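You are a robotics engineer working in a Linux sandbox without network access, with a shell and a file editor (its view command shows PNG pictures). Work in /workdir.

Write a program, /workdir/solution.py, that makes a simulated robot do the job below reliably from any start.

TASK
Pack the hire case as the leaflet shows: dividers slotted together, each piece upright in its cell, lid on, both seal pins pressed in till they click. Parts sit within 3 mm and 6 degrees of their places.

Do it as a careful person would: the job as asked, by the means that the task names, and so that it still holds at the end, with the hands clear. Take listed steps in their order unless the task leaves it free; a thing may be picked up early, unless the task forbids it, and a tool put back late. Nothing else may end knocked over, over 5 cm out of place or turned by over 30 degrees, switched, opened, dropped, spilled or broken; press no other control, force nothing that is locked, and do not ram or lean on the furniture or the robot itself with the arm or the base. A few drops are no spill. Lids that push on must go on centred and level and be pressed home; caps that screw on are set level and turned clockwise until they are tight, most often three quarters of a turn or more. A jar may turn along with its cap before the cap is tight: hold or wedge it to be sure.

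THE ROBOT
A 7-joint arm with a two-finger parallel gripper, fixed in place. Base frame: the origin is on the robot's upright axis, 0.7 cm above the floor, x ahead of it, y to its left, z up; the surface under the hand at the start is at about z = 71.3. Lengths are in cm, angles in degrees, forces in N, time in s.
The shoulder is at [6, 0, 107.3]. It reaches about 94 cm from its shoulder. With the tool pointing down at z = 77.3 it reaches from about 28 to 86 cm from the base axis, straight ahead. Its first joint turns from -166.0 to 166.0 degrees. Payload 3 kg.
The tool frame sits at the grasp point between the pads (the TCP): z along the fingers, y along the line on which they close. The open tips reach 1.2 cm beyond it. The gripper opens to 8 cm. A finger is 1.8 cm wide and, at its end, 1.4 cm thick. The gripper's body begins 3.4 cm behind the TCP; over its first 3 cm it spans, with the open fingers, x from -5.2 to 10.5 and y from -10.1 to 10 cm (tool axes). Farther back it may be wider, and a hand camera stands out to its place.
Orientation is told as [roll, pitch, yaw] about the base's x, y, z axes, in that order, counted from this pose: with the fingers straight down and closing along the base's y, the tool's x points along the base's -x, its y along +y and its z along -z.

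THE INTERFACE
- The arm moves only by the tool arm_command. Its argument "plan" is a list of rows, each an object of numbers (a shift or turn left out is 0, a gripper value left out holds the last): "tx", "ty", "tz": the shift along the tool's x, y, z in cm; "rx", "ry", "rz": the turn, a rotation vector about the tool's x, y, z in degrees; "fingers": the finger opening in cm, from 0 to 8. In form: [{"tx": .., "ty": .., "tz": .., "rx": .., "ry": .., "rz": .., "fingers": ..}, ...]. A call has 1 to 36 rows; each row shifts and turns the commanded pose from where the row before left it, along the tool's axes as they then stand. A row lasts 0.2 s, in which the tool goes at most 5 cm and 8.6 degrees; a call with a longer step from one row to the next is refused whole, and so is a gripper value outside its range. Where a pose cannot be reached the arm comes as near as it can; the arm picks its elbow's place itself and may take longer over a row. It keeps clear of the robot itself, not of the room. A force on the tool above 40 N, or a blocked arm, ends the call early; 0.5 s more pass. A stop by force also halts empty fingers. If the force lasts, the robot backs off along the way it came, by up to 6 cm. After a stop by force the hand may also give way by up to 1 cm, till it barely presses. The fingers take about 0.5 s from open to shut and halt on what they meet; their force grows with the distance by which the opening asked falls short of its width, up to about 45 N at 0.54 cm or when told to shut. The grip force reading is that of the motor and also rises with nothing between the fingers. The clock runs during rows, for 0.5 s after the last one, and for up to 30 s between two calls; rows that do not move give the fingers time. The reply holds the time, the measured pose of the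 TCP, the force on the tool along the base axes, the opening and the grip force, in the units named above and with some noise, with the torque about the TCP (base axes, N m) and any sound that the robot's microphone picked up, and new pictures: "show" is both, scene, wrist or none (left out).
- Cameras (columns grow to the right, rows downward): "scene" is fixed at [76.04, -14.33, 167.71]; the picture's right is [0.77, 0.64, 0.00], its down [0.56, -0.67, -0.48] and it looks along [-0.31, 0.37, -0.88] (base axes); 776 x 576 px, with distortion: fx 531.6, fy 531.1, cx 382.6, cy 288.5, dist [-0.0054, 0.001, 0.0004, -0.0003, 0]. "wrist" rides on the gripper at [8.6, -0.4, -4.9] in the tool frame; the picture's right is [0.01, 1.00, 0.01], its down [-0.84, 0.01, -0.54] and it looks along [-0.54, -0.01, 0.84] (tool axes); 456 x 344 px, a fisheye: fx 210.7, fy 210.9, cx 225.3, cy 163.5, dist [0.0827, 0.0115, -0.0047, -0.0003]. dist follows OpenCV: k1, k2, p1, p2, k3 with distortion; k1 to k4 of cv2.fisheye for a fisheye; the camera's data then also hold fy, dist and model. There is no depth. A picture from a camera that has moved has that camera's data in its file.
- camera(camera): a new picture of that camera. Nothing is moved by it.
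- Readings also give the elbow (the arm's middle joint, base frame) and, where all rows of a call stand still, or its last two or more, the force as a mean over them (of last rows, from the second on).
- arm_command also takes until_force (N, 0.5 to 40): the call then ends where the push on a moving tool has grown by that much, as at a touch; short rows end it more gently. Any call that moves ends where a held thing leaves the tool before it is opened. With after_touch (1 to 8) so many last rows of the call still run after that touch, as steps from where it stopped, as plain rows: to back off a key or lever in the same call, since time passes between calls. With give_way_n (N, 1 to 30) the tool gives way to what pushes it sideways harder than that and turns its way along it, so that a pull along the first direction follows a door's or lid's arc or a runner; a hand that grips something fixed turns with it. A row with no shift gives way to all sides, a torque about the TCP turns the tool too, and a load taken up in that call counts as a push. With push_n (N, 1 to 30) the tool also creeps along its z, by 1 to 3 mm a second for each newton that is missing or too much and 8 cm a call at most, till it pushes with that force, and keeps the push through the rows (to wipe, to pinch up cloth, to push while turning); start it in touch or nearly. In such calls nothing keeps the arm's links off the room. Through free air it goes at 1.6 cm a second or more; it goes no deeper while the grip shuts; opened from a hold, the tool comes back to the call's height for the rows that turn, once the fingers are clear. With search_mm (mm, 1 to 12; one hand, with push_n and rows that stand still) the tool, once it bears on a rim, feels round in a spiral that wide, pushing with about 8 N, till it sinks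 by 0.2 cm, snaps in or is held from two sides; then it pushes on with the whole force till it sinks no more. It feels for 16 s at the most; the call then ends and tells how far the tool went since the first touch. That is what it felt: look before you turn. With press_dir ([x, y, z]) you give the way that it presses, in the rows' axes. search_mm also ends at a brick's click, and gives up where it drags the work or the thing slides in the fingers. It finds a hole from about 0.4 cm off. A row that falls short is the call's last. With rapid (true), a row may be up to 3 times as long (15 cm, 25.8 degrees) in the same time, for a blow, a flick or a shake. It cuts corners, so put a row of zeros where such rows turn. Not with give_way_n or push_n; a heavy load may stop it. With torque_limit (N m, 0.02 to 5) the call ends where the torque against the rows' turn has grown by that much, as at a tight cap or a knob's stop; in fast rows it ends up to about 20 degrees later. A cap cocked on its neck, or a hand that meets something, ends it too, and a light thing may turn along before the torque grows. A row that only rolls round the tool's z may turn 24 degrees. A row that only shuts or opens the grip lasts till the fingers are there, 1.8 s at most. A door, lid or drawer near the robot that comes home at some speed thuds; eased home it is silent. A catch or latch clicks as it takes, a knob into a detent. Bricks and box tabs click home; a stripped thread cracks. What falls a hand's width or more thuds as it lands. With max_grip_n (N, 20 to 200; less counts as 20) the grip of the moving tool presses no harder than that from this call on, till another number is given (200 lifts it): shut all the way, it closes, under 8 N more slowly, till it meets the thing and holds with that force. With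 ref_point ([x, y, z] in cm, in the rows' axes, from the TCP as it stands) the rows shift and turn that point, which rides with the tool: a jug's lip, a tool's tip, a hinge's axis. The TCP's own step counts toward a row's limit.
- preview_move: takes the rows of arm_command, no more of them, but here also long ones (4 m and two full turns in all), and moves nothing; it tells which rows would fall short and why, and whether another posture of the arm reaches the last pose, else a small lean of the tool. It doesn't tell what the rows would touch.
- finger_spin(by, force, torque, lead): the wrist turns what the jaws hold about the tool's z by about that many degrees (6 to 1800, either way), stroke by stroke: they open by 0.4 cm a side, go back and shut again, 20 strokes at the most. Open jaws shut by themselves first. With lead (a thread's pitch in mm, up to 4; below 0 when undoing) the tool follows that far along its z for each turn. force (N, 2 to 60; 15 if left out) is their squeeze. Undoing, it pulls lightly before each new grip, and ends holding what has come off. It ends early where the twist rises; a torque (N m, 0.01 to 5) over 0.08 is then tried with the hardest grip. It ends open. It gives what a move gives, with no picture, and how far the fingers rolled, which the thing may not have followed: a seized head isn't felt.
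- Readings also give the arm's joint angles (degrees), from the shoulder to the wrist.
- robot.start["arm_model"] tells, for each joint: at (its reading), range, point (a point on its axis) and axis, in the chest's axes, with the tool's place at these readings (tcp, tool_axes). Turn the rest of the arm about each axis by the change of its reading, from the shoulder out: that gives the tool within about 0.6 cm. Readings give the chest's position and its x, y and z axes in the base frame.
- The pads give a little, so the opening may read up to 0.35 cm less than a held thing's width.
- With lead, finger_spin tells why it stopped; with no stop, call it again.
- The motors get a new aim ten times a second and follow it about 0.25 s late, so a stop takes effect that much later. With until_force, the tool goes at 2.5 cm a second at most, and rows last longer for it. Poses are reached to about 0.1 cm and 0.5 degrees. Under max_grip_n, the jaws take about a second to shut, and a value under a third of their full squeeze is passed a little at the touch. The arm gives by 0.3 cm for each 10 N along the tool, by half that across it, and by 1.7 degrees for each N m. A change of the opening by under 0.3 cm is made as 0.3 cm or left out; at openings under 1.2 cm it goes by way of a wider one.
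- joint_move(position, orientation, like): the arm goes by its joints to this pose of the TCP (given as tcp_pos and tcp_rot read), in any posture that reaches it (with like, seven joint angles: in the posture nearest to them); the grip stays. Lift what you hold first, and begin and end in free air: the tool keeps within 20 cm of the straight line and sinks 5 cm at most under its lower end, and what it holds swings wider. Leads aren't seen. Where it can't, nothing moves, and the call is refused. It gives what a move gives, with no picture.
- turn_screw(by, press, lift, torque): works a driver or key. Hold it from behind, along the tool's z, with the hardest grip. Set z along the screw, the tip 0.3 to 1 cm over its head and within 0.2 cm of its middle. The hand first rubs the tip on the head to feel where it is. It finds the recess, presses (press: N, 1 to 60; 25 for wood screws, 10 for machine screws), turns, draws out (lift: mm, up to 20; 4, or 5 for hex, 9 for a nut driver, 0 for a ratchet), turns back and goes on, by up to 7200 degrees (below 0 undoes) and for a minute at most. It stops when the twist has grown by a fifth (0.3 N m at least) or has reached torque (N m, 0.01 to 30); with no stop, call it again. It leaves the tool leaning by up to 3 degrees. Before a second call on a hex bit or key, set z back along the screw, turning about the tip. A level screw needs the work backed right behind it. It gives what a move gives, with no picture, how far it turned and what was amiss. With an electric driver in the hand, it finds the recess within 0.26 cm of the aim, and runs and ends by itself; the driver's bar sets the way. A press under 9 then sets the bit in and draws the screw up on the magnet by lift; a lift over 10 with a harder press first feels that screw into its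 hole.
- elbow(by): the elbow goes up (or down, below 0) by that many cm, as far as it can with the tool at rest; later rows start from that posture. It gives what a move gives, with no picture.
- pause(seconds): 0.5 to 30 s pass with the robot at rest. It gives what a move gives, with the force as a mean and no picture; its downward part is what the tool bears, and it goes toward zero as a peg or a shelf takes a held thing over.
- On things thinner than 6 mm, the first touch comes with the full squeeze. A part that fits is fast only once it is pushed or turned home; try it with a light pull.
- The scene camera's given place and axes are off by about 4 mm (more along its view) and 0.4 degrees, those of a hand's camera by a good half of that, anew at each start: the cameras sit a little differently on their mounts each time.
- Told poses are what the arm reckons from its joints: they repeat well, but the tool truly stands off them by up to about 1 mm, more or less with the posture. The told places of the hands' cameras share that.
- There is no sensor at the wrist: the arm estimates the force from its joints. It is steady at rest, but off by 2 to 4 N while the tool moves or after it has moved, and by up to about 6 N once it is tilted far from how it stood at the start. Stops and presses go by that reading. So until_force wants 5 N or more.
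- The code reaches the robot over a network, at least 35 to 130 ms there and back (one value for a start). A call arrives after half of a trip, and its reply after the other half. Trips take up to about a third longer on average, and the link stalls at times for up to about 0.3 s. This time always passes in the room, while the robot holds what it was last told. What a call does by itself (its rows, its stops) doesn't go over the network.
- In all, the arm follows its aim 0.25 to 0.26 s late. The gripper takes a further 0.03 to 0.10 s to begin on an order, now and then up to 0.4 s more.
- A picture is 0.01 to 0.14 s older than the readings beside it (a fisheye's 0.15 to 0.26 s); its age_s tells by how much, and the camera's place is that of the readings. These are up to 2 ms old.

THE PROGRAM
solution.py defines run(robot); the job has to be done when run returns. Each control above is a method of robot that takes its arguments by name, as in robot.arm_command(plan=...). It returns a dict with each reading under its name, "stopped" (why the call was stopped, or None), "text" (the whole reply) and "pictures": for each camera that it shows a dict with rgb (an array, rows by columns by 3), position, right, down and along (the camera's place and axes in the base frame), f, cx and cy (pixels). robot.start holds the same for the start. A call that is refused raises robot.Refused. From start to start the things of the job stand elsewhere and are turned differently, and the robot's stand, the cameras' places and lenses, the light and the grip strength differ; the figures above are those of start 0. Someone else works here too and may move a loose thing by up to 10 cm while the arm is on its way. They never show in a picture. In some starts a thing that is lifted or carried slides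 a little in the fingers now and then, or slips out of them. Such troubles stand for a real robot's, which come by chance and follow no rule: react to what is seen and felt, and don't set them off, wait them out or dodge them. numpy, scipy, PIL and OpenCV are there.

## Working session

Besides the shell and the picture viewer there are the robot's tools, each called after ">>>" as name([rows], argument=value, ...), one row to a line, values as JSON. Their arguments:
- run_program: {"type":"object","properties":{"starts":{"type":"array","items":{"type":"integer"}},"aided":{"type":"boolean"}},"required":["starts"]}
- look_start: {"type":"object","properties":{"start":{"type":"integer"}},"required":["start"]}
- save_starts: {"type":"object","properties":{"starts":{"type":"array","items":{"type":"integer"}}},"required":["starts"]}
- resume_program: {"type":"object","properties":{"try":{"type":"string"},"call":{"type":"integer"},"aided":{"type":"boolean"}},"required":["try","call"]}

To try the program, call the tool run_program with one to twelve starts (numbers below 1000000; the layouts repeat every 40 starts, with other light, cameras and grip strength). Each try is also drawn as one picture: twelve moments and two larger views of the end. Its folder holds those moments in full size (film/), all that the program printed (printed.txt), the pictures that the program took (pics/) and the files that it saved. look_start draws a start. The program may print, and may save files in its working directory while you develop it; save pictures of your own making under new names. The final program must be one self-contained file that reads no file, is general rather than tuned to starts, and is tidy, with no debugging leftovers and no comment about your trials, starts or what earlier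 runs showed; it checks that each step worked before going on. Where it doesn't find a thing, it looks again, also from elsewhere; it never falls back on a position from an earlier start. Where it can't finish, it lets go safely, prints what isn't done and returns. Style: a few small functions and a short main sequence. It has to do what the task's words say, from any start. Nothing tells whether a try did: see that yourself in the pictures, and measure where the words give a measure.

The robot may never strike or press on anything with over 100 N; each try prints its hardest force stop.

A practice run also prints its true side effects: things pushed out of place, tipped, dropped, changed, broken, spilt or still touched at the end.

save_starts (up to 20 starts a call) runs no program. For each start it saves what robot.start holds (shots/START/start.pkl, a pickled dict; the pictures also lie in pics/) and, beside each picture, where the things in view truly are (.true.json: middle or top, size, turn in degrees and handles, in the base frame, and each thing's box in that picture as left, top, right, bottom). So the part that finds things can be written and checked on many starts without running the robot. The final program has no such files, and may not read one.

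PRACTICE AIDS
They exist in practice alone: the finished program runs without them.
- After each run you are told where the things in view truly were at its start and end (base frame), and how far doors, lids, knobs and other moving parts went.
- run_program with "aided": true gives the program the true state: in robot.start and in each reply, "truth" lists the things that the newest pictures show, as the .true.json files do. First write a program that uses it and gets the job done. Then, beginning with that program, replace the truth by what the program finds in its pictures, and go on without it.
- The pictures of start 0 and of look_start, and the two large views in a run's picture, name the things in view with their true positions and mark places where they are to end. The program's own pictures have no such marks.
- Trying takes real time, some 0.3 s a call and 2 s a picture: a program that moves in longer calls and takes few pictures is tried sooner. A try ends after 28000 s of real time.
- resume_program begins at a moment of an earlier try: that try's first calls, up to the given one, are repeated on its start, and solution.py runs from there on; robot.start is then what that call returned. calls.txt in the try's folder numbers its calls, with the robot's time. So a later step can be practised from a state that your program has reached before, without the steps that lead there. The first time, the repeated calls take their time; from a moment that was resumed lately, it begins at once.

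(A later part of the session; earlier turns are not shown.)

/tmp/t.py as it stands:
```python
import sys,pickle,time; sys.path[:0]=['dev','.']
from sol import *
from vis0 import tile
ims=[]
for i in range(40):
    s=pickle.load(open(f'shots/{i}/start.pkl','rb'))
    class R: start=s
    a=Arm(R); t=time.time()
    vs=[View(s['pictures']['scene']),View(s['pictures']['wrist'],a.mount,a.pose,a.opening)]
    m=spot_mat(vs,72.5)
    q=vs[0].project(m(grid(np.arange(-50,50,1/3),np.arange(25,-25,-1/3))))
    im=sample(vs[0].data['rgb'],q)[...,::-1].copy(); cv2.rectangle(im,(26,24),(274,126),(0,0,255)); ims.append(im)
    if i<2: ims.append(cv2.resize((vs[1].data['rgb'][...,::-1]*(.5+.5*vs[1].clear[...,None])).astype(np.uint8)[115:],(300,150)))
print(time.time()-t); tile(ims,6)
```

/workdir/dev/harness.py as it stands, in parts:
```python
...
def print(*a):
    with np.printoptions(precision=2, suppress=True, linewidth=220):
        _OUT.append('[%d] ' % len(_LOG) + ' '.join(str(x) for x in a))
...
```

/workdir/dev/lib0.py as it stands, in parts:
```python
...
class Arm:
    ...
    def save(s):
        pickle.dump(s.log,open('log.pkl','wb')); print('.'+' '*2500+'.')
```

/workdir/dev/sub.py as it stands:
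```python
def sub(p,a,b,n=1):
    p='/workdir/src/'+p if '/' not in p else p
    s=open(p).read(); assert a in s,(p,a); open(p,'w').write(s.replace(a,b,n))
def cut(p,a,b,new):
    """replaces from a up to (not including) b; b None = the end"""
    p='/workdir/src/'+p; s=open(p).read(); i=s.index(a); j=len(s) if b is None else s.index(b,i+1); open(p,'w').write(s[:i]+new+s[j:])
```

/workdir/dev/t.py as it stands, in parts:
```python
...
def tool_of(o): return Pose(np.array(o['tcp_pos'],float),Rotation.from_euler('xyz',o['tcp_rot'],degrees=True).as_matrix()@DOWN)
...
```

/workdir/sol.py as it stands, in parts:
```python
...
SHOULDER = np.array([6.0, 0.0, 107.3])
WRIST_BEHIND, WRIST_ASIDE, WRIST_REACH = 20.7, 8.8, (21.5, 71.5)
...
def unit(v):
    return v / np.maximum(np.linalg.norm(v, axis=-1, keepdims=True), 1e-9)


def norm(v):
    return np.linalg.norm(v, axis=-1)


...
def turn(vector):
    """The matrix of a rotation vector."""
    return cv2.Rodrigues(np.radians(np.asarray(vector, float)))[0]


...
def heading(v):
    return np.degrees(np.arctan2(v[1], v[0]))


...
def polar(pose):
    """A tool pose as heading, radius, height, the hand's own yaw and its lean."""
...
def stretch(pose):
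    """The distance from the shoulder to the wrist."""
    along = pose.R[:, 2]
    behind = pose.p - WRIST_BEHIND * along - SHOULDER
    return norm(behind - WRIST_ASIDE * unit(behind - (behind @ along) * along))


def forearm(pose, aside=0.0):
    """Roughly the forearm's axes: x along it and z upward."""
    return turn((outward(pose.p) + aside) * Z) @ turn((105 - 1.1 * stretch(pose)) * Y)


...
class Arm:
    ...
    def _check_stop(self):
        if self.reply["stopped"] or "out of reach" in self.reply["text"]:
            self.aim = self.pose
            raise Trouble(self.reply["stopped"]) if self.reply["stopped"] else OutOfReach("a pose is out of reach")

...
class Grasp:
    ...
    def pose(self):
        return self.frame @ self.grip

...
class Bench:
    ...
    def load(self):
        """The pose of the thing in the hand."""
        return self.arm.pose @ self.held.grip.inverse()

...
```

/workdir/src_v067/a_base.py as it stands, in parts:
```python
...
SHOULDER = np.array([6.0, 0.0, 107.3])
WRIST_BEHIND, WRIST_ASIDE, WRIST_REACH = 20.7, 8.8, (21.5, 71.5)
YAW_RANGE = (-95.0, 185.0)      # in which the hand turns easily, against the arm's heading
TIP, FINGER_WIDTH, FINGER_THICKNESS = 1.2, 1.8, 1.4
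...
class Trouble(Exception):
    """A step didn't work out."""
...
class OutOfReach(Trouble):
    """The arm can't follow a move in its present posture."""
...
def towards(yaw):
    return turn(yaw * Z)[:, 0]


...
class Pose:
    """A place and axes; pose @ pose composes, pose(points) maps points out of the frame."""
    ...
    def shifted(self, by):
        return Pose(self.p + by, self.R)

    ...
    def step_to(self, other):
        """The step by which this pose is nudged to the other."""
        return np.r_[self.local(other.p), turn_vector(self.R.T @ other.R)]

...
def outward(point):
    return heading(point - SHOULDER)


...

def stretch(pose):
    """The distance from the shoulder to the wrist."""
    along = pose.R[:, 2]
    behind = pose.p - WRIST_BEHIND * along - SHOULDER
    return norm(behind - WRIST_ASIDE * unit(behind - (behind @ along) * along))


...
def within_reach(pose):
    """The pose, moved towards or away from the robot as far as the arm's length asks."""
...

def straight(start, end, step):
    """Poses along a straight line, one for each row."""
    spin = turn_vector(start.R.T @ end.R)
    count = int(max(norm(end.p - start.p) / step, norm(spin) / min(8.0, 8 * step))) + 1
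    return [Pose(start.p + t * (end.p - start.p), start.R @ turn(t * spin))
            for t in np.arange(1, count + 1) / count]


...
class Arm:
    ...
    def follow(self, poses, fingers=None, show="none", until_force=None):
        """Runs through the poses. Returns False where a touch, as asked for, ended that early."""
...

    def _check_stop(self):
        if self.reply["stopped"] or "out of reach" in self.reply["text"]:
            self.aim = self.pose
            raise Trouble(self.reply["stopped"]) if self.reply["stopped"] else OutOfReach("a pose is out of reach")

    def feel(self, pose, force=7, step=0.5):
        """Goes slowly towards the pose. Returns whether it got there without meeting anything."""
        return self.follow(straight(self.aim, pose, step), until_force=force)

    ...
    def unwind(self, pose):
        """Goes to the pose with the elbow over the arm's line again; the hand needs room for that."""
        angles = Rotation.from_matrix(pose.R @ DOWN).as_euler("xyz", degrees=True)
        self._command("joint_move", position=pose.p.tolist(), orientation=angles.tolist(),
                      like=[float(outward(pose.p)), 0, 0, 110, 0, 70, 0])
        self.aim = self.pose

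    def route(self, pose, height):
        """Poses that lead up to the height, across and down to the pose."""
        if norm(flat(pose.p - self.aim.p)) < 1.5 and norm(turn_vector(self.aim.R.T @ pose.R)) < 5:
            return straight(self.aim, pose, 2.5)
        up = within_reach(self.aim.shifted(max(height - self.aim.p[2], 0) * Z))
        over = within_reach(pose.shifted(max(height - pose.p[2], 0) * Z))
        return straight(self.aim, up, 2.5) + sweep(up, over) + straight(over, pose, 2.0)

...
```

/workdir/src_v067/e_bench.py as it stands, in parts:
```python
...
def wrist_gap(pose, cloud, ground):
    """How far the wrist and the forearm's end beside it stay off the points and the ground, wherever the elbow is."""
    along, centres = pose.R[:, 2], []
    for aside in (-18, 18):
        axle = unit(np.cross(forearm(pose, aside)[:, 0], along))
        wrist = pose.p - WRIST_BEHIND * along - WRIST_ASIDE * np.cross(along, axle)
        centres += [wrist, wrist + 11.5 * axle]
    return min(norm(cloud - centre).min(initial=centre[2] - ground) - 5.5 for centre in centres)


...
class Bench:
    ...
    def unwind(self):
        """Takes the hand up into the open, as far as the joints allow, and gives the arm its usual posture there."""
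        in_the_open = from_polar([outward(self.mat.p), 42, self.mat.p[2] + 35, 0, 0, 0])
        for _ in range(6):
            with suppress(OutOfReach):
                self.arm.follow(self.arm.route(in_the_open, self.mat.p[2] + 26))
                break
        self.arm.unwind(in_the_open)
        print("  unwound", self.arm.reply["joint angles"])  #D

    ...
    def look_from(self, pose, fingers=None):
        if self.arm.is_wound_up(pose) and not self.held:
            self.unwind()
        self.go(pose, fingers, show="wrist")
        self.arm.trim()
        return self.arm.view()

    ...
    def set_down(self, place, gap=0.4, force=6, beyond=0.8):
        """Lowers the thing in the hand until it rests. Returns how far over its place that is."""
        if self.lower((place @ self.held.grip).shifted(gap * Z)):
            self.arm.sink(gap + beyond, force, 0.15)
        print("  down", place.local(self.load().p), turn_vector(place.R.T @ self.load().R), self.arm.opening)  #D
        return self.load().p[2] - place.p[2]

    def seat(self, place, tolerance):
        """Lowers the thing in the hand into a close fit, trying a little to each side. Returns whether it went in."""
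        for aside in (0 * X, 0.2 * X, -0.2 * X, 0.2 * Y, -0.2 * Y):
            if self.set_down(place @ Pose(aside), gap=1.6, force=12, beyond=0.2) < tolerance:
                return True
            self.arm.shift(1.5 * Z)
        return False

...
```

```bash
cd /workdir; grep -n "within_reach\|\.above(" src/*.py | cut -c1-170; cat > /tmp/q2.py <<'E'
exec(open('/workdir/dev/td.py').read())
rows=[]
for p in sorted(glob.glob('/workdir/runs/0[456]*/log.pkl')):
    try: L=pickle.load(open(p,'rb'))
    except Exception: continue
    prev=None
    for n,kw,o,st in L:
        if 'tcp_pos' not in o: continue
        if prev is not None and n=='arm_command':
            rows.append((stretch(tool_of(o)),abs(prev['joint angles'][2]),abs(o['joint angles'][2]),o['joint angles'][5],stretch(tool_of(prev)),'go' in st.split('/')))
        prev=o
R=np.array(rows); np.save('/tmp/R.npy',R)
for lo in np.arange(21,33,1.0):
    m=(R[:,0]>=lo)&(R[:,0]<lo+1)&(R[:,1]<30)&(R[:,5]>0)
    if m.sum(): print(lo,m.sum(),'j3 after',np.percentile(R[m,2],[50,90,100]).round(),'j6',np.percentile(R[m,3],[0,10,50]).round())
E
python3 /tmp/q2.py
```

```text
src/a_base.py:266:def within_reach(pose):
src/a_base.py:292:    knots = [within_reach(from_polar(a + change * i / count)) for i in range(1, count)]
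src/a_base.py:396:        up = within_reach(self.aim.shifted(max(height - self.aim.p[2], 0) * Z))
src/a_base.py:397:        over = within_reach(pose.shifted(max(height - pose.p[2], 0) * Z))
src/e_bench.py:167:        return self.look_from(within_reach(Pose(target + 28 * Z, hand(outward(target)))), fingers)
src/e_bench.py:205:        return within_reach(pose.shifted((self.mat.p[2] + height - pose.p[2]) * Z))
src/e_bench.py:260:        if not self.arm.feel(within_reach(self.arm.aim.shifted(3 * Z)), 13):
src/e_bench.py:293:        self.go(self.above(self.held.pose, 12))
src/e_bench.py:310:        self.go(self.above(self.arm.aim, max(TRAVEL_HEIGHT, self.arm.aim.p[2] - self.mat.p[2])))
src/g_dividers.py:103:    bench.go(bench.above(start, 10), fingers=0)
src/g_dividers.py:127:    bench.go(bench.above(grasp.pose, 11), fingers=grasp.opening)
src/g_dividers.py:129:    bench.arm.feel(within_reach(bench.arm.aim.shifted(FINGER_WIDTH * bench.mat.R[:, 1] + 0.15 * Z)), 8, 0.3)
src/g_dividers.py:158:    bench.go(bench.above(grasp.pose, 12), fingers=grasp.opening)
src/h_cups.py:213:    view = bench.look_from(bench.above(grasp.pose, height), fingers=grasp.opening)
src/h_cups.py:259:    bench.go(bench.above(put.pose, 13), lowest=13)
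src/i_lid.py:21:    views.append(bench.look_from(bench.above(grasp.pose, 15), fingers=8))
src/i_lid.py:25:    bench.go(bench.above(grasp.pose, 11), fingers=grasp.opening)
src/i_lid.py:30:        arm.feel(within_reach(arm.aim.shifted(step)), 10)
src/i_lid.py:31:    bench.go(bench.above(arm.aim, 20))
src/j_pins.py:85:    view = bench.look_from(within_reach(grasp.pose.shifted(8 * Z)), fingers=grasp.opening)
src/z_main.py:31:            return bench.go(bench.above(bench.arm.aim, 25))
21.0 23 j3 after [14. 38. 41.] j6 [-0.  3. 22.]
22.0 59 j3 after [18. 28. 50.] j6 [ 5. 18. 24.]
23.0 477 j3 after [ 15.  29. 130.] j6 [-21.  20.  34.]
24.0 269 j3 after [14. 25. 37.] j6 [ 7. 21. 28.]
25.0 244 j3 after [14. 31. 50.] j6 [ 4. 15. 27.]
26.0 161 j3 after [ 13.  31. 101.] j6 [ 6. 19. 22.]
27.0 79 j3 after [13. 27. 50.] j6 [-2. 14. 21.]
28.0 81 j3 after [15. 30. 48.] j6 [-5. 16. 22.]
29.0 72 j3 after [13. 31. 74.] j6 [-9. 15. 26.]
30.0 159 j3 after [15. 34. 82.] j6 [-5. 17. 28.]
31.0 82 j3 after [16. 31. 91.] j6 [ 4. 15. 28.]
32.0 143 j3 after [16. 29. 70.] j6 [-32.  16.  25.]
```

```bash
cd /workdir; cat > /tmp/q3.py <<'E'
exec(open('/workdir/dev/td.py').read())
for p in sorted(glob.glob('/workdir/runs/0[3456]*/log.pkl')):
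    try: L=pickle.load(open(p,'rb'))
    except Exception: continue
    prev=None; last=-99
    for i,(n,kw,o,st) in enumerate(L):
        if 'tcp_pos' not in o: continue
        j=o['joint angles']
        if prev is not None and n=='arm_command' and j[5]<-6 and prev['joint angles'][5]>=-6 and i-last>25:
            t=tool_of(o); last=i
            worst=min(l[2]['joint angles'][5] for l in L[i:i+15] if 'tcp_pos' in l[2])
            oor=any('out of reach' in l[2]['text'] or 'blocked' in l[2]['text'] for l in L[i:i+15] if 'tcp_pos' in l[2])
            print(p[14:-8].replace('start',''),i,'/'.join(st.split('/')[-6:-2])[-28:],polar(t)[[1,3,4,5]].round().astype(int),round(stretch(t)),'bb %.2f'%(t.R[:,2]@forearm(t)[:,2]),'j3',round(prev['joint angles'][2]),round(j[2]),'j5',round(prev['joint angles'][4]),round(j[4]),'j6',round(j[5]),round(worst),'OOR'*oor)
        prev=o
E
python3 /tmp/q3.py > /tmp/q3.txt; wc -l /tmp/q3.txt; grep -c OOR /tmp/q3.txt; grep OOR /tmp/q3.txt; echo; grep -v OOR /tmp/q3.txt | grep "^0[56]" | tail -40
```

```text
102 /tmp/q3.txt
15
031_25 105 /take_cup/pick_cup/look_from [ 44   2   1 -31] 27 bb 0.28 j3 17 64 j5 8 43 j6 -33 -33 OOR
031_25 152 /take_cup/pick_cup/look_from [ 44   2   1 -31] 27 bb 0.27 j3 8 -24 j5 -26 -17 j6 -27 -33 OOR
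032_62 509 /take_pin/pick_pin/look_from [ 61 158 -19 -46] 43 bb 0.25 j3 -24 -60 j5 -3 -18 j6 -33 -33 OOR
036_71 452 take_pin/put_aside/let_go/go [ 50  29  12 -22] 35 bb -0.02 j3 -8 1 j5 -144 -122 j6 -20 -33 OOR
038_111 478 put_aside/let_go/put_back/go [ 50  29  12 -22] 35 bb -0.02 j3 -13 2 j5 -144 -123 j6 -20 -33 OOR
042_102 634 ke_pin/pick_pin/look_from/go [ 60 157 -19 -46] 43 bb 0.26 j3 -48 -41 j5 27 12 j6 -32 -33 OOR
044_110 99 ke_pin/pick_pin/look_from/go [ 52 151 -24 -44] 36 bb 0.34 j3 -25 -56 j5 -12 2 j6 -33 -33 OOR
046_80 847 in_cell/look_at/look_from/go [ 39 145 -16 -23] 24 bb 0.19 j3 -53 -80 j5 -1 3 j6 -10 -33 OOR
046_82 256 ke_cup/pick_cup/look_from/go [ 50 190   8 -37] 33 bb 0.28 j3 -30 0 j5 -49 -24 j6 -32 -33 OOR
046_82 616 in_cell/look_at/look_from/go [ 39 140 -18 -21] 24 bb 0.17 j3 -56 -84 j5 5 10 j6 -6 -6 OOR
047_119 593 take/reach/lower/feel [ 36  50   6 -11] 25 bb -0.03 j3 -80 -131 j5 -24 56 j6 -13 -33 OOR
048_119 1  [ 36  50   5 -11] 25 bb -0.02 j3 -80 -130 j5 -24 56 j6 -14 -33 OOR
049_119 1  [ 36  50   5 -11] 25 bb -0.02 j3 -80 -129 j5 -24 56 j6 -14 -33 OOR
050_119 1  [ 36  50   5 -11] 25 bb -0.02 j3 -80 -131 j5 -24 54 j6 -13 -33 OOR
067_178 527 ke_pin/pick_pin/look_from/go [ 37  12   4 -20] 23 bb 0.16 j3 11 -130 j5 -41 20 j6 -21 -33 OOR

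051_122 504 take/reach/lower/feel [32  8  0  0] 26 bb -0.24 j3 4 10 j5 38 38 j6 -6 -6 
051_123 459 take/reach/lower/feel [32  9  0  0] 27 bb -0.25 j3 -2 -4 j5 -16 -16 j6 -6 -6 
051_125 573 take/reach/lower/feel [ 50  -8  -2 -16] 39 bb -0.20 j3 5 -10 j5 -42 -48 j6 -6 -9 
051_125 615 take/reach/lower/feel [ 51   6   2 -20] 38 bb -0.13 j3 11 19 j5 38 35 j6 -15 -18 
051_126 378 take/reach/lower/feel [35 69  8 -9] 25 bb -0.07 j3 -66 -138 j5 7 12 j6 -7 -11 
051_132 363 ck_cups/persist/bring_cup/go [ 60 145 -25 -36] 43 bb 0.09 j3 -14 -64 j5 -49 -60 j6 -12 -20 
051_132 528 take/reach/lower/feel [ 53   7   2 -16] 42 bb -0.27 j3 7 9 j5 35 34 j6 -7 -7 
060_30 236 in_cell/look_at/look_from/go [ 56 190   5 -28] 39 bb -0.01 j3 -25 21 j5 7 19 j6 -9 -9 
060_30 422 take/reach/lower/feel [ 49  12   3 -15] 38 bb -0.21 j3 -4 12 j5 28 35 j6 -6 -9 
060_30 450 in_cell/look_at/look_from/go [ 56 173  -3 -28] 39 bb -0.01 j3 4 -15 j5 1 -10 j6 -9 -9 
061_30 394 take/reach/lower/feel [ 55 -36 -18 -25] 42 bb -0.09 j3 -50 -39 j5 -10 -7 j6 -13 -15 
062_152 337 take/reach/lower/feel [ 45  51   2 -14] 33 bb -0.14 j3 7 6 j5 -2 -2 j6 -8 -8 
062_153 500 take/reach/lower/feel [ 44 -10  -3 -16] 32 bb -0.09 j3 -19 -14 j5 -12 -12 j6 -14 -17 
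062_156 490 take/reach/lower/feel [ 51 -14  -4 -15] 40 bb -0.24 j3 -8 -6 j5 19 19 j6 -7 -8 
062_157 345 take/reach/lower/feel [ 41  46   3 -10] 31 bb -0.16 j3 10 0 j5 -45 -47 j6 -6 -6 
062_157 413 ring_cup/set_down/lower/feel [ 56 -36 -16 -23] 43 bb -0.14 j3 -40 -39 j5 -32 -30 j6 -7 -7 
062_157 563 take/reach/lower/feel [ 46  16   3 -11] 36 bb -0.24 j3 12 16 j5 47 46 j6 -8 -8 
062_158 305 take/reach/lower/feel [38 52  4 -8] 29 bb -0.14 j3 20 20 j5 27 26 j6 -8 -8 
062_159 292 in_cell/look_at/look_from/go [ 56 189   4 -27] 39 bb -0.01 j3 25 12 j5 -26 -25 j6 -8 -8 
062_162 494 take/reach/lower/feel [ 32 -37   0   0] 26 bb -0.25 j3 6 10 j5 33 32 j6 -8 -8 
063_156 8 ke_pin/pick_pin/look_from/go [ 53  15   6 -23] 38 bb -0.06 j3 -11 28 j5 -24 47 j6 -8 -19 
064_158 294 take/reach/lower/feel [38 52  4 -9] 29 bb -0.13 j3 14 25 j5 61 68 j6 -7 -7 
064_162 333 in_cell/look_at/look_from/go [ 50 182   1 -28] 33 bb 0.12 j3 -16 27 j5 -9 29 j6 -15 -15 
064_162 479 ine_cup/look_at/look_from/go [ 52  16   8 -28] 36 bb 0.06 j3 -37 55 j5 18 71 j6 -17 -17 
064_162 527 ine_cup/look_at/look_from/go [ 52  16   8 -28] 35 bb 0.08 j3 -38 52 j5 14 50 j6 -16 -16 
064_162 794 in_cell/look_at/look_from/go [ 50 183   2 -28] 33 bb 0.12 j3 -23 28 j5 -11 26 j6 -15 -15 
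064_162 930 in_cell/look_at/look_from/go [ 50 183   2 -28] 33 bb 0.12 j3 -24 28 j5 -13 26 j6 -15 -15 
065_162 756 ine_cup/look_at/look_from/go [ 52  17  11 -35] 35 bb 0.20 j3 -44 24 j5 12 -15 j6 -27 -27 
065_163 802 take/reach/lower/feel [32  8  0  0] 26 bb -0.24 j3 -2 -4 j5 -16 -16 j6 -7 -7 
066_165 569 take/reach/lower/feel [ 51   6   2 -16] 39 bb -0.21 j3 -1 9 j5 30 32 j6 -7 -10 
066_167 457 take/reach/lower/feel [32 27  0  0] 27 bb -0.26 j3 -5 -7 j5 -23 -22 j6 -8 -8 
066_172 364 in_cell/look_at/look_from/go [ 55 178  -1 -28] 39 bb 0.01 j3 4 -14 j5 -19 -35 j6 -10 -10 
066_172 406 ck_cups/persist/bring_cup/go [ 60 146 -25 -36] 43 bb 0.09 j3 -22 -58 j5 -24 -16 j6 -13 -18 
066_174 407 ine_cup/look_at/look_from/go [ 60  17  14 -45] 41 bb 0.25 j3 -34 27 j5 14 -16 j6 -32 -32 
066_174 448 in_cell/look_at/look_from/go [ 45 146 -15 -24] 30 bb 0.11 j3 -12 -74 j5 5 -46 j6 -9 -9 
```

```bash
cd /workdir; cat > /tmp/q4.py <<'E'
exec(open('/workdir/dev/td.py').read())
from collections import Counter
def beta(pose):
    along = pose.R[:, 2]
    behind = pose.p - WRIST_BEHIND * along - SHOULDER
    way=behind - WRIST_ASIDE * unit(behind - (behind @ along) * along); d=norm(way)
    s=np.arcsin(-way[2]/d)+np.arccos(min((d*d+39.3**2-32.7**2)/(2*d*39.3),1))
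    F=turn(heading(way)*Z)@turn(np.degrees(s)*Y)
    return np.degrees(np.arcsin(along@F[:,2]))+12, np.degrees(np.arcsin(along@F[:,1]))
rows=[];names=[]
for p in sorted(glob.glob('/workdir/runs/0[3456]*/log.pkl')):
    try: L=pickle.load(open(p,'rb'))
    except Exception: continue
    for i,(n,kw,o,st) in enumerate(L):
        if 'tcp_pos' not in o or n!='arm_command': continue
        t=tool_of(o); j=o['joint angles']
        rows.append((*beta(t),j[2],j[4],j[5],'out of reach' in o['text'],stretch(t),int(p[14:17])))
        s=[w for w in st.split('/') if w not in('follow','_command','go','feel','lower','reach','grip','shift','sink','close_on','look_from','close','take','release','set_down','lift','seat')]
        names.append('/'.join(s[-2:]))
R=np.array(rows,float); names=np.array(names); pickle.dump((R,names),open('/tmp/beta.pkl','wb'))
for lo in range(-5,60,5):
    m=(R[:,0]>=lo)&(R[:,0]<lo+5)
    if m.sum(): print(lo,m.sum(),'j6',np.percentile(R[m,4],[0,50,100]).round(),'|j5|',np.percentile(abs(R[m,3]),[50,100]).round(),'|j3|',np.percentile(abs(R[m,2]),[50,95,100]).round(),'oor',int(R[m,5].sum()),'lat',np.percentile(abs(R[m,1]),[10,50,90]).round(),Counter(names[m].tolist()).most_common(3))
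E
python3 /tmp/q4.py
```

```text
-5 913 j6 [-33.   7.  58.] |j5| [ 38. 142.] |j3| [ 13.  55. 148.] oor 14 lat [ 0.  8. 24.] [('take_cup/pick_cup', 230), ('take_pin/pick_pin', 132), ('persist/bring_cup', 128)]
0 555 j6 [-26.   4.  60.] |j5| [ 50. 124.] |j3| [ 12.  49. 158.] oor 0 lat [ 0.  8. 24.] [('take_pin/pick_pin', 134), ('take_cup/pick_cup', 107), ('cup_in_cell/look_at', 59)]
5 384 j6 [-20.   0.  58.] |j5| [ 65. 123.] |j3| [ 14.  57. 141.] oor 0 lat [ 0.  5. 22.] [('take_pin/pick_pin', 113), ('take_cup/pick_cup', 83), ('cup_in_cell/look_at', 43)]
10 234 j6 [-17.   1.  63.] |j5| [ 85. 124.] |j3| [ 31. 125. 145.] oor 4 lat [ 2.  6. 42.] [('take_pin/pick_pin', 57), ('take_cup/pick_cup', 49), ('cup_in_cell/look_at', 16)]
15 136 j6 [-25.   1.  74.] |j5| [102. 132.] |j3| [ 28. 131. 133.] oor 0 lat [ 2. 12. 33.] [('take_pin/pick_pin', 42), ('take_cup/pick_cup', 34), ('put_aside/let_go', 19)]
20 76 j6 [-26.   4.  57.] |j5| [105. 137.] |j3| [38. 63. 64.] oor 0 lat [ 2. 13. 38.] [('take_pin/pick_pin', 29), ('persist/bring_cup', 13), ('put_aside/let_go', 8)]
25 36 j6 [-33.  18.  75.] |j5| [122. 140.] |j3| [ 52.  75. 101.] oor 0 lat [ 2. 12. 28.] [('take_pin/pick_pin', 10), ('take_cup/pick_cup', 10), ('examine_cup/look_at', 10)]
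30 37 j6 [-33.  12.  46.] |j5| [116. 143.] |j3| [ 22. 118. 164.] oor 6 lat [ 3. 19. 35.] [('take_pin/pick_pin', 14), ('take_cup/pick_cup', 9), ('persist/let_go', 6)]
35 51 j6 [-33.  17.  51.] |j5| [129. 145.] |j3| [57. 72. 73.] oor 2 lat [ 4. 19. 26.] [('take_pin/pick_pin', 28), ('persist/let_go', 10), ('bring_pin/take_pin', 8)]
40 35 j6 [-33.  34.  63.] |j5| [136. 146.] |j3| [ 54.  82. 116.] oor 1 lat [ 4. 23. 29.] [('take_pin/pick_pin', 20), ('put_aside/let_go', 8), ('bring_pin/take_pin', 3)]
45 18 j6 [22. 28. 62.] |j5| [146. 159.] |j3| [ 31. 119. 119.] oor 0 lat [ 3. 14. 22.] [('take_pin/pick_pin', 15), ('take_cup/pick_cup', 2), ('bring_pin/take_pin', 1)]
50 34 j6 [25. 32. 39.] |j5| [157. 164.] |j3| [57. 61. 63.] oor 0 lat [ 4. 10. 16.] [('take_pin/pick_pin', 24), ('take_pin/put_aside', 5), ('bring_pin/take_pin', 3)]
55 18 j6 [26. 40. 54.] |j5| [160. 164.] |j3| [60. 74. 74.] oor 0 lat [2. 4. 7.] [('take_pin/pick_pin', 9), ('put_aside/let_go', 3), ('bring_pin/take_pin', 3)]
```

```bash
cd /workdir; cat > /tmp/e1.py <<'E'
exec(open('/workdir/dev/sub.py').read())
sub('a_base.py',"WRIST_BEHIND, WRIST_ASIDE, WRIST_REACH = 20.7, 8.8, (21.5, 71.5)\n",
"UPPER_ARM, FOREARM = 32.7, 39.3\nWRIST_BEHIND, WRIST_ASIDE, WRIST_REACH = 20.7, 8.8, (21.5, 71.5)\nFOLDED = 25.5                   # with the wrist nearer to the shoulder, the elbow tends to swing round\n")
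cut('a_base.py','def stretch(pose):','def within_reach',
'''def wrist(pose):
    """The way from the shoulder to the wrist."""
    along = pose.R[:, 2]
    behind = pose.p - WRIST_BEHIND * along - SHOULDER
    return behind - WRIST_ASIDE * unit(behind - (behind @ along) * along)


def stretch(pose):
    return norm(wrist(pose))


def forearm(pose, aside=0.0):
    """The axes of the line from the raised elbow to the wrist: x along it and z upward."""
    way, length = wrist(pose), stretch(pose)
    cosine = (length ** 2 + FOREARM ** 2 - UPPER_ARM ** 2) / (2 * length * FOREARM)
    slope = np.degrees(np.arcsin(-way[2] / length) + np.arccos(min(cosine, 1)))
    return turn((outward(pose.p) + aside) * Z) @ turn(slope * Y)


def strain(pose):
    """How awkward a pose is for the arm: 0 in the middle of its ranges, infinite beyond them."""
    yaw, length = polar(pose)[3], stretch(pose)
    if not WRIST_REACH[0] < length < WRIST_REACH[1]:
        return np.inf
    overturned = max(YAW_RANGE[0] - yaw, yaw - YAW_RANGE[1], 0)
    bent_back = max(pose.R[:, 2] @ forearm(pose)[:, 2] + 0.15, 0)
    folded = max(FOLDED - length, 0)
    return overturned / 10 + 15 * bent_back ** 2 + folded / 2 + abs(yaw - np.mean(YAW_RANGE)) / 400


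''')
sub('a_base.py','def straight(start, end, step):','''def at_ease(pose):
    """A pose in free air, with the hand leant towards the robot as far as keeps the elbow from folding up."""
    degree = turn(towards(outward(pose.p) + 90))
    for _ in range(14):
        if stretch(pose) > FOLDED:
            break
        pose = Pose(pose.p, degree @ pose.R)
    return within_reach(pose)


def straight(start, end, step):''')
sub('a_base.py','knots = [within_reach(from_polar','knots = [at_ease(from_polar')
sub('a_base.py','up = within_reach(','up = at_ease(')
sub('a_base.py','over = within_reach(','over = at_ease(')
sub('e_bench.py','self.look_from(within_reach(Pose(target','self.look_from(at_ease(Pose(target')
sub('e_bench.py','return within_reach(pose.shifted((self.mat','return at_ease(pose.shifted((self.mat')
sub('j_pins.py','look_from(within_reach(grasp','look_from(at_ease(grasp')
sub('e_bench.py','''        wrist = pose.p - WRIST_BEHIND * along - WRIST_ASIDE * np.cross(along, axle)
        centres += [wrist, wrist + 11.5 * axle]''','''        joint = pose.p - WRIST_BEHIND * along - WRIST_ASIDE * np.cross(along, axle)
        centres += [joint, joint + 11.5 * axle]''')
E
python3 /tmp/e1.py; dev/mk.sh; grep -n "wrist\b" src/*.py | grep -v '"' | cut -c1-140; sed -n 95,175p src/g_dividers.py; grep -n "def pull_divider" -A75 src/g_dividers.py | cut -d- -f2- | cut -c1-160
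```

```text
src/a_base.py:24:FOLDED = 25.5                   # with the wrist nearer to the shoulder, the elbow tends to swing round
src/a_base.py:245:def wrist(pose):
src/a_base.py:253:    return norm(wrist(pose))
src/a_base.py:258:    way, length = wrist(pose), stretch(pose)
        spot = pose([x, 0, share * DIVIDER_HEIGHT])
        grip = Pose(y * Y + max(0.6, bench.ground(spot)[2] - spot[2] + TIP + 0.3) * Z, hand(yaw))
        pushes.append(Grasp(Pose(spot, turn(pose.yaw * Z)), grip, 0, 0, abs(share - 0.5 - pose.R[2, 2] / 4) + abs(y)))
    cloud, stroke = bench.obstacles(but=divider), (distance + 1.4) * way
    pushes = [push for push in pushes if all(gaps(push.pose.shifted(-share * stroke), 0, cloud, 0).min() > -0.2
                                             for share in (1, 0.75, 0.5, 0.25))]
    push = bench.choose(pushes, 0.3, -0.2, but=divider)
    start = push.pose.shifted(-stroke)
    bench.go(bench.above(start, 10), fingers=0)
    if bench.lower(start):
        bench.dividers.remove(divider)
        bench.skim(push.grip.p[2] - 0.6)
        arm.feel(arm.aim.shifted(stroke), 8, 0.3)
        print("  shoved", round(distance, 1), pose.local(arm.pose.p) - x * X, arm.reply["ft_force"])  #D
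        arm.shift(-0.8 * way, 0.3)
    arm.shift(5 * Z)


def lid_gap(bench, divider):
    """How far a divider is from the lid's sides; well below zero where it is on the lid."""
    points = bench.lid.local(divider.pose(face_points(divider.length, bench.scale)))
    return outside(*points.T[:2], bench.scale * LID).min()


def lid_moves(bench, dividers):
    """Grasps of the lid, where it leaves no room for a finger beside one of the dividers and can still go back."""
    if any(-1 < lid_gap(bench, divider) < 2.2 for divider in dividers) and bench.mat.local(bench.lid.p)[1] < 11:
        yield from (replace(grasp, cost=grasp.cost + 1.5 * DETOUR) for grasp in lid_grasps(bench.lid, bench.scale))


def slide_lid(bench, grasp):
    """Slides the lid a finger's width away from the dividers."""
    bench.go(bench.above(grasp.pose, 11), fingers=grasp.opening)
    bench.take(grasp)
    bench.arm.feel(within_reach(bench.arm.aim.shifted(FINGER_WIDTH * bench.mat.R[:, 1] + 0.15 * Z)), 8, 0.3)
    bench.release(grasp.slack)


def rest_on_lid(bench, place):
    """Gives the divider in the hand a place on the lid, with either end of the lid as the x axis."""
    frames = [bench.lid.nudged([0, 0, 0, 0, 0, yaw]) @ place for yaw in (0, 180)]
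    bench.held = bench.choose([replace(bench.held, frame=frame, slack=1.4) for frame in frames], 0.1, -1)


def tip_off_handle(bench, side):
    """Nudges the lower edge of a divider off the lid's handle, and pushes that edge in until the divider stands."""
    arm, scale = bench.arm, bench.scale
    astride = min((bench.lid @ Pose((scale * LID[2] + TIP + 0.5) * Z, hand(yaw)) for yaw in (0, 180)), key=strain)
    opening, nudge = scale * DIVIDER_HEIGHT + 0.2, 1.15
    bench.go(astride.shifted(5 * Z), fingers=6.5)
    bench.reach(astride)
    arm.sink(1.0)
    arm.shift(0.75 * Z)
    arm.grip(*np.linspace(6, opening, 5))
    arm.shift(nudge * side, 0.15)
    arm.shift((scale * HANDLE[1] + WALL + 0.1 - opening / 2 - nudge) * side + 0.6 * Z, 0.1)
    arm.shift(0.8 * side, 0.1)
    arm.shift(5 * Z)


def scoop(bench, grasp):
    """Closes the fingers towards the lower edge of a fallen divider, which rights it if it is steep."""
    arm, way = bench.arm, -grasp.frame.R[:, 1]
    bench.go(bench.above(grasp.pose, 12), fingers=grasp.opening)
    bench.reach(grasp.pose)
    bench.skim(0.8 * (grasp.width - 2.7))
    at_rest = arm.force
    for opening in np.r_[np.arange(grasp.width, 0.8, -0.5), 0.5]:
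        arm.grip(opening)
        print("    scoop", opening, arm.opening, arm.force - at_rest)  #D
        if norm(arm.force - at_rest) > 7:
            arm.grip(opening + 0.6, opening + 1.2)
            raise Trouble("a divider is caught")
        if arm.opening > opening + 0.2:
            break
        arm.shift(0.25 * way * (opening > 0.8))


def raise_divider(bench, grasp):
    """Takes a fallen divider to the lid: upright, or by its edges to lean it against the handle."""
    arm, divider, scale = bench.arm, grasp.thing, bench.scale
281:def pull_divider(bench, views, divider):
    """Takes a jammed divider out of the case. It may be anywhere along its own line."""
    guesses = [divider.pose @ Pose(x * X) for x in np.arange(-4, 4.1, 0.4)]
    divider.pose = best_fit(views, guesses, divider_model(divider.length, bench.scale), (0.3, 0.1), (5, 3, 2)).pose
    bench.dividers.append(divider)
    pinch_divider(bench, bench.choose([grasp for grasp in pinches(bench, divider) if grasp.cost < DETOUR], 0.6))


def divider_is_in(bench, length, x, y, yaw):
    """Looks at a divider's place. One that stands proud is pressed down or, where that won't do, put in afresh."""
    model, pressed = divider_model(length, bench.scale), 0
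    for _ in range(6):
        top = bench.at(x, y, FLOOR + DIVIDER_HEIGHT, yaw)
        views = [bench.look_along(top.nudged([0, 0, 0, 0, 0, 90]), 19, slant, 180) for slant in (3, 32)]
        bench.track_case(views)
        place = bench.at(x, y, FLOOR, yaw)
        guesses = [place.nudged([0, 0, z, 0, side * heading([length / 2, z]), 0])
                   for z, side in product((0, 0.5, 1, 1.7), (0, 1, -1))]
        fit = best_fit(views, guesses[2:], model, (0.2, 0.2, 0.5, 0, 3, 1), (5, 3, 2))
        print("  seen", place.local(fit.pose.p), turn_vector(place.R.T @ fit.pose.R), round(fit.support, 2))  #D
        if fit.support < 0.6:
            return False
        proud, along = max((place.local(fit.pose(along * X))[2], along) for along in (CELL, -CELL))
        if proud < 0.2:
            return True
        if proud < 2.2 and pressed < 2:
            bench.press(top.nudged([along * (lean(fit.pose) > 1.5), 0, 0, 0, 0, 0]), proud, 15)
            pressed += 1
        else:
            pull_divider(bench, views, Divider(length, fit.pose))
            stow_divider(bench, length, x, y, yaw)
            pressed = 0
    raise Trouble("the divider doesn't go home")


def pack_dividers(bench):
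    for place in DIVIDER_PLACES:
        persist(bench, bring_divider, divider_is_in, *place)
```

```bash
cd /workdir; cat > /tmp/e2.py <<'E'
exec(open('/workdir/dev/sub.py').read())
cut('a_base.py','    def _check_stop(self):','    def feel(',
'''    def _check_stop(self):
        why = self.reply["stopped"] or "a pose is out of reach" * ("out of reach" in self.reply["text"])
        if why:
            self.aim = self.pose
            raise OutOfReach(why) if "out of reach" in why or "robot's body" in why else Trouble(why)

''')
cut('e_bench.py','        for _ in range(6):\n            with suppress(OutOfReach):','        self.arm.unwind(in_the_open)',
'''        for _ in range(6):
            before = self.arm.pose
            with suppress(OutOfReach):
                self.arm.follow(self.arm.route(in_the_open, self.mat.p[2] + 26))
                break
            if norm(before.step_to(self.arm.pose)) < 0.3:
                break
''')
E
python3 /tmp/e2.py; sed -n 526,533p runs/067_start178/calls.txt | cut -c1-150; python3 dev/res.py 067_start178 5 12; dev/mk.sh dev/_res.py dev/_pic.py dev/res_pins.py dev/harness.py; cat dev/_pic.py
```

```text
526 1339.2 s preview_move
527 1344.7 s arm_command
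528 1348.0 s arm_command
529 1350.0 s arm_command
530 1352.1 s arm_command
531 1353.5 s arm_command
532 1354.9 s arm_command
533 1356.3 s arm_command
_init = Arm.__init__
def _init2(self, robot):
    if "wrist" not in (robot.start.get("pictures") or {}):
        robot.start = dict(robot.start, pictures=robot.camera(camera="wrist")["pictures"])
    _init(self, robot)
Arm.__init__ = _init2
```

>>> resume_program(try="067_start178", call=519, aided=true)

```text
start 178: the program ran to its end; ended at 1443 s after 46 calls; force stops 0; side effects: none; picture: runs/068_start178/film.png
truly, at the start (base frame, cm): long divider middle [42.3, 25.4, 74.1], turned 91.0 degrees; long divider middle [44.8, 25.5, 74.1], turned 91.0 degrees; short divider middle [34.6, 25.2, 74.1], turned -89.0 degrees; short divider middle [37.2, 25.3, 74.1], turned -95.0 degrees; short divider middle [39.6, 24.4, 74.1], turned 84.0 degrees; shot glass middle [41.9, -35.7, 75.2], turned 18.0 degrees; shot glass middle [57.1, -33.2, 75.2], turned 144.0 degrees; shot glass middle [69.8, -42.6, 74.9], turned 164.0 degrees; shot glass middle [39.9, -8.7, 75.2], turned 125.0 degrees; votive glass middle [57.5, -24.9, 75.1], turned 108.0 degrees; votive glass middle [32.8, -9.3, 74.9], turned 177.0 degrees; votive glass middle [35.1, -46.6, 74.5], turned -160.0 degrees; votive glass middle [69.4, -35.3, 74.8], turned 32.0 degrees; sauce pot middle [33.4, -24.9, 74.8], turned 46.0 degrees; sauce pot middle [45.5, -24.6, 75.0], turned 47.0 degrees; sauce pot middle [37.9, 8.5, 75.0], turned 85.0 degrees
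truly, at the end (base frame, cm): long divider middle [57.5, -4.1, 74.5], turned 92.0 degrees; long divider middle [51.7, -4.3, 74.5], turned 92.0 degrees; short divider middle [54.6, -4.2, 74.5], turned -178.0 degrees; short divider middle [54.4, 1.6, 74.5], turned -178.0 degrees; short divider middle [54.8, -10.1, 74.5], turned 2.0 degrees; shot glass middle [60.4, -1.3, 75.5], turned 65.0 degrees; shot glass middle [48.6, -1.6, 75.5], turned -155.0 degrees; shot glass middle [48.8, -7.4, 75.5], turned -164.0 degrees; shot glass middle [60.5, -7.1, 75.5], turned 141.0 degrees; votive glass middle [54.5, -1.3, 75.5], turned 125.0 degrees; votive glass middle [54.8, -13.0, 75.5], turned -121.0 degrees; votive glass middle [54.3, 4.6, 75.5], turned -99.0 degrees; votive glass middle [54.7, -7.2, 75.5], turned 33.0 degrees; sauce pot middle [49.0, -13.3, 75.4], turned 91.0 degrees; sauce pot middle [60.2, 4.7, 75.4], turned 78.0 degrees; sauce pot middle [48.5, 4.3, 75.4], turned 70.0 degrees
cpu 13 calls 47 pics 12
```

>>> resume_program(try="067_start178", call=530, aided=true)

```text
start 178: the program ran to its end; ended at 1514 s after 63 calls; force stops 0; side effects: none; picture: runs/069_start178/film.png
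truly, at the start (base frame, cm): long divider middle [42.3, 25.4, 74.1], turned 91.0 degrees; long divider middle [44.8, 25.5, 74.1], turned 91.0 degrees; short divider middle [34.6, 25.2, 74.1], turned -89.0 degrees; short divider middle [37.2, 25.3, 74.1], turned -95.0 degrees; short divider middle [39.6, 24.4, 74.1], turned 84.0 degrees; shot glass middle [41.9, -35.7, 75.2], turned 18.0 degrees; shot glass middle [57.1, -33.2, 75.2], turned 144.0 degrees; shot glass middle [69.8, -42.6, 74.9], turned 164.0 degrees; shot glass middle [39.9, -8.7, 75.2], turned 125.0 degrees; votive glass middle [57.5, -24.9, 75.1], turned 108.0 degrees; votive glass middle [32.8, -9.3, 74.9], turned 177.0 degrees; votive glass middle [35.1, -46.6, 74.5], turned -160.0 degrees; votive glass middle [69.4, -35.3, 74.8], turned 32.0 degrees; sauce pot middle [33.4, -24.9, 74.8], turned 46.0 degrees; sauce pot middle [45.5, -24.6, 75.0], turned 47.0 degrees; sauce pot middle [37.9, 8.5, 75.0], turned 85.0 degrees
truly, at the end (base frame, cm): long divider middle [57.5, -4.1, 74.5], turned 92.0 degrees; long divider middle [51.7, -4.3, 74.5], turned 92.0 degrees; short divider middle [54.7, -4.2, 74.5], turned -178.0 degrees; short divider middle [54.4, 1.6, 74.5], turned -178.0 degrees; short divider middle [54.8, -10.1, 74.5], turned 2.0 degrees; shot glass middle [60.4, -1.3, 75.5], turned 65.0 degrees; shot glass middle [48.6, -1.6, 75.5], turned -155.0 degrees; shot glass middle [48.9, -7.4, 75.5], turned -164.0 degrees; shot glass middle [60.5, -7.1, 75.5], turned 142.0 degrees; votive glass middle [54.5, -1.3, 75.5], turned 125.0 degrees; votive glass middle [54.9, -13.0, 75.5], turned -121.0 degrees; votive glass middle [54.3, 4.6, 75.5], turned -99.0 degrees; votive glass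 middle [54.7, -7.2, 75.5], turned 33.0 degrees; sauce pot middle [49.0, -13.3, 75.4], turned 91.0 degrees; sauce pot middle [60.2, 4.7, 75.4], turned 78.0 degrees; sauce pot middle [48.5, 4.3, 75.4], turned 71.0 degrees
cpu 12 calls 64 pics 12
```

```bash
cd /workdir; for r in 068 069; do cut -c1-170 runs/${r}_start178/out.txt; done; cat > /tmp/q5.py <<'E'
exec(open('/workdir/dev/td.py').read())
for run,N in (('068',16),('069',32)):
  L=pickle.load(open(f'/workdir/runs/{run}_start178/log.pkl','rb'))
  for i in range(0,N):
    n,kw,o,st=L[i]
    if 'tcp_pos' not in o: continue
    t=tool_of(o)
    print(i,n[:5],len(kw.get('plan',[])),st[-44:-16],polar(t).round().astype(int),round(stretch(t),1),np.round(o['joint angles']).astype(int),(o['stopped'] or '')[15:60], 'OOR' if 'out of reach' in o['text'] else '')
E
python3 /tmp/q5.py
```

```text
[1] case mat [-2.66 -4.27  0.  ]
[3]   lid at [ 0.29  0.07 -0.13] 0.44 0.81
[7]   unwound [-15.3, -22.9, 12.5, 141.8, 5.6, 60.5, -4.6]
[8] pin [ -1.94 -12.12   0.98] 169 90 0.98
[10]   grasp [ 0.58  0.22 -0.23] [ -5.  37.  74.  11.   2. -12.] 3.9 1.6 4.6 relook [0.   0.04 0.06] 0.95
[15]   aside [ 28.2  -15.17   0.98] [-44.  48.  74. -29.  -6. -11.]
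[20]   down [ 0.02 -0.05 -0.07] [ 0.02  0.03 -0.1 ] 3.79
[26] pin [ 28.17 -15.19   0.98] 90 90 1.0
[28]   grasp [0.6 0.  1.1] [-43.  48.  74.  45. -35.  36.] 2.0 3.0 0 relook [ 0.   -0.03 -0.04] 1.0
[37]   down [ 0.01 -0.1  -0.15] [-0.31  0.1   0.05] 1.93
[40]   seen [ 0.08 -0.13  0.85] 1.0
[44]   pressed [-0.01 -0.01 -0.07] snap
[45] The case is packed and sealed.
cpu 13 calls 47 pics 12
[2] case mat [-2.66 -4.27  0.  ]
[4]   unwound [-15.3, -22.8, 12.6, 141.7, 5.7, 60.7, -4.6]
[6]   lid at [ 0.29  0.08 -0.13] 0.43 0.78
[9] pin [ -1.96 -12.12   0.98] 169 90 0.99
[11]   grasp [ 0.61  0.22 -0.23] [ -5.  37.  74.  11.   3. -16.] 3.9 1.6 4.8 relook [0.   0.04 0.02] 0.94
[16]   aside [ 32.1  -15.19   0.98] [-47.  51.  74. -26.  -7. -15.]
[21]   down [-0.02  0.03 -0.02] [ 0.15  0.14 -0.17] 3.79
[27] pin [ 32.16 -15.19   0.98] 90 90 1.0
[29]   grasp [0.6 0.  1.1] [-46.  51.  74.  48. -37.  34.] 2.0 3.0 0 relook [ 0.   -0.01 -0.09] 1.0
[38]   down [ 0.08 -0.02  0.59] [0.15 0.1  0.07] 1.95
[42]   down [ 0.02 -0.07  0.69] [0.15 0.1  0.07] 1.95
[46]   down [ 0.17 -0.04  0.52] [-0.   0.1  0.1] 1.95
[50]   down [ 0.18 -0.06  0.71] [0.15 0.1  0.07] 1.95
[54]   down [-0.    0.07 -0.15] [0.23 0.3  0.11] 1.95
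[57]   seen [ 0.11 -0.17  0.97] 1.0
[61]   pressed [ 0.01 -0.   -0.11] snap
[62] The case is packed and sealed.
cpu 12 calls 64 pics 12
0 start 0  [  1  49  92  84 -24   2] 42.0 [ 43   9 -36 135 -26  46 -59]  
1 arm_c 3 ack_lid/look_at/look_from/go [  1  49  92  84 -24   3] 42.1 [ 43   9 -36 135 -26  46 -59]  
2 arm_c 20 ack_lid/look_at/look_from/go [-5 53 96  0  0 24] 54.8 [ 35  25 -44 108  15  79 -12]  
3 arm_c 9 n_hints/look_at/look_from/go [ 5 36 91  0  0 24] 37.3 [ 47  -2 -42 145  -2  60   1]  
4 arm_c 11 ine_pin/look_at/look_from/go [ -5  39  83 -18   4  13] 35.7 [ 42  12 -45 148  21  39   1]  
5 arm_c 12 pin/look_at/look_from/unwind [ -2  42 107   0   0   0] 39.1 [ 40 -28 -38 141 -19  64  16]  
6 joint 0 pin/look_at/look_from/unwind [ -2  42 107   0   0   0] 39.0 [-15 -23  12 142   6  60  -5]  
7 arm_c 20 ine_pin/look_at/look_from/go [  3  36  83  94 -14  -1] 27.4 [ -9   1  11 161 -41  22 -56]  
9 arm_c 21 ke_pin/pick_pin/look_from/go [-5 37 82 11  2 -9] 25.7 [ -7   6   9 165  31   1 -36]  
10 arm_c 13 ck_pin/take/reach/lower/feel [ -5  37  76  10   2 -12] 27.3 [-26  25  26 162  29 -19 -37]  
11 arm_c 7 ck_pin/take/reach/lower/feel [ -5  37  74  10   2 -12] 28.2 [-26  30  25 160  27 -22 -37]  
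12 arm_c 11 n/pick_pin/take/close/close_ [ -5  37  74  10   2 -12] 28.1 [-26  30  25 160  27 -22 -37]  
15 arm_c 7 take_pin/put_aside/lift/feel [ -5  37  77  10   2 -12] 26.8 [-26  22  26 163  28 -17 -36]  
0 start 0  [ -5  37  85  10   4 -19] 22.6 [ 105   -2 -120  170  -28  -11    8]  OOR
2 arm_c 10 lid/look_at/look_from/unwind [ -5  37  85  10   4 -19] 22.6 [ 105   -2 -120  170  -28  -11    8] 1: the arm was blocked (arm near the robot's  
3 joint 0 lid/look_at/look_from/unwind [ -2  42 107   0   0   0] 39.0 [-15 -23  13 142   6  61  -5]  
4 arm_c 19 ack_lid/look_at/look_from/go [  1  49  92  84 -24   2] 42.0 [ -9   8  16 134 -35  49 -53]  
5 arm_c 20 ack_lid/look_at/look_from/go [-5 53 96  0  0 24] 54.9 [-12  19   8 108  -2  78   2]  
6 arm_c 9 n_hints/look_at/look_from/go [ 5 36 91  0  0 24] 37.3 [ -8  -2  13 145   0  60   0]  
7 arm_c 11 ine_pin/look_at/look_from/go [ -5  39  83 -18   4  13] 35.6 [-13   8   6 148   5  37  12]  
8 arm_c 25 ine_pin/look_at/look_from/go [  2  36  83  94 -14  -1] 27.2 [ -8   1  10 161 -42  22 -56]  
10 arm_c 21 ke_pin/pick_pin/look_from/go [-5 37 82 11  3 -9] 25.8 [ -5   6   8 164  39   1 -42]  
11 arm_c 12 ck_pin/take/reach/lower/feel [ -5  37  76  10   3 -16] 26.6 [-44  33  44 161  40 -29 -53]  
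12 arm_c 7 ck_pin/take/reach/lower/feel [ -5  37  74  10   3 -16] 27.7 [-43  39  41 159  38 -33 -53]  
13 arm_c 11 n/pick_pin/take/close/close_ [ -5  37  74  10   3 -16] 27.7 [-43  39  41 159  38 -33 -53]  
16 arm_c 7 take_pin/put_aside/lift/feel [ -5  37  77  10   3 -16] 26.1 [-44  30  44 162  40 -28 -52]  
17 arm_c 19 put_aside/let_go/put_back/go [-47  51  84 -26  -7 -15] 37.2 [-31  16 -17 144 -22   6  48]  
18 arm_c 15 put_back/set_down/lower/feel [-47  51  77 -26  -7 -15] 39.0 [-30  29 -18 141 -21  -4  50]  
19 arm_c 7 put_back/set_down/lower/feel [-47  51  75 -26  -7 -15] 39.6 [-30  33 -19 140 -21  -6  50]  
20 arm_c 14 /put_back/set_down/sink/feel [-47  51  74 -26  -7 -15] 40.1 [-30  35 -18 139 -20  -8  50] 12: the force on the tool changed by as much  
21 arm_c 4 e_pin/put_aside/let_go/relea [-47  51  74 -26  -7 -15] 40.1 [-30  35 -18 139 -20  -8  50]  
22 arm_c 5 t_aside/let_go/release/shift [-47  51  77 -26  -7 -15] 38.9 [-30  30 -19 141 -21  -4  49]  
23 arm_c 5 take_pin/put_aside/let_go/go [-47  50  87 -26  -7 -15] 36.8 [-30  11 -18 145 -20  10  45]  
24 arm_c 13 n_hints/look_at/look_from/go [-47  55  91   0   0  24] 55.7 [-42  26  -5 106   2  72  -2]  
25 arm_c 9 ine_pin/look_at/look_from/go [-48  54  83 -19   4  13] 50.5 [-44  26  -5 118   8  49  12]  
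26 arm_c 25 ine_pin/look_at/look_from/go [-43  51  83  96 -14  -1] 41.8 [-42  18   1 135 -30  29 -68]  
28 arm_c 20 ke_pin/pick_pin/look_from/go [-46  51  82  47 -37  34] 56.7 [-32  40  -4 102 -26  82 -24]  
29 arm_c 13 ck_pin/take/reach/lower/feel [-46  51  76  48 -37  34] 57.9 [-32  47  -4  99 -26  78 -22]  
30 arm_c 7 ck_pin/take/reach/lower/feel [-46  51  74  48 -37  34] 58.3 [-32  50  -4  98 -26  76 -22]  
31 arm_c 13 n/pick_pin/take/close/close_ [-46  51  74  48 -37  34] 58.3 [-32  50  -4  98 -26  76 -22]  
```

```bash
cd /workdir; cat > /tmp/e3.py <<'E'
exec(open('/workdir/dev/sub.py').read())
sub('e_bench.py','''        for aside in (0 * X, 0.2 * X, -0.2 * X, 0.2 * Y, -0.2 * Y):
            if self.set_down(place @ Pose(aside), gap''','''        for aside in (0 * X, X, -X, Y, -Y, X + Y, X - Y, Y - X, -X - Y):
            if self.set_down(place @ Pose(0.2 * aside), gap''')
E
python3 /tmp/e3.py; dev/mk.sh dev/harness.py; cp -r src src_v070; python3 -c "import solution"; df -h /workdir | tail -1
```

```text
/dev/vda        252G   15G   67G  18% /
```

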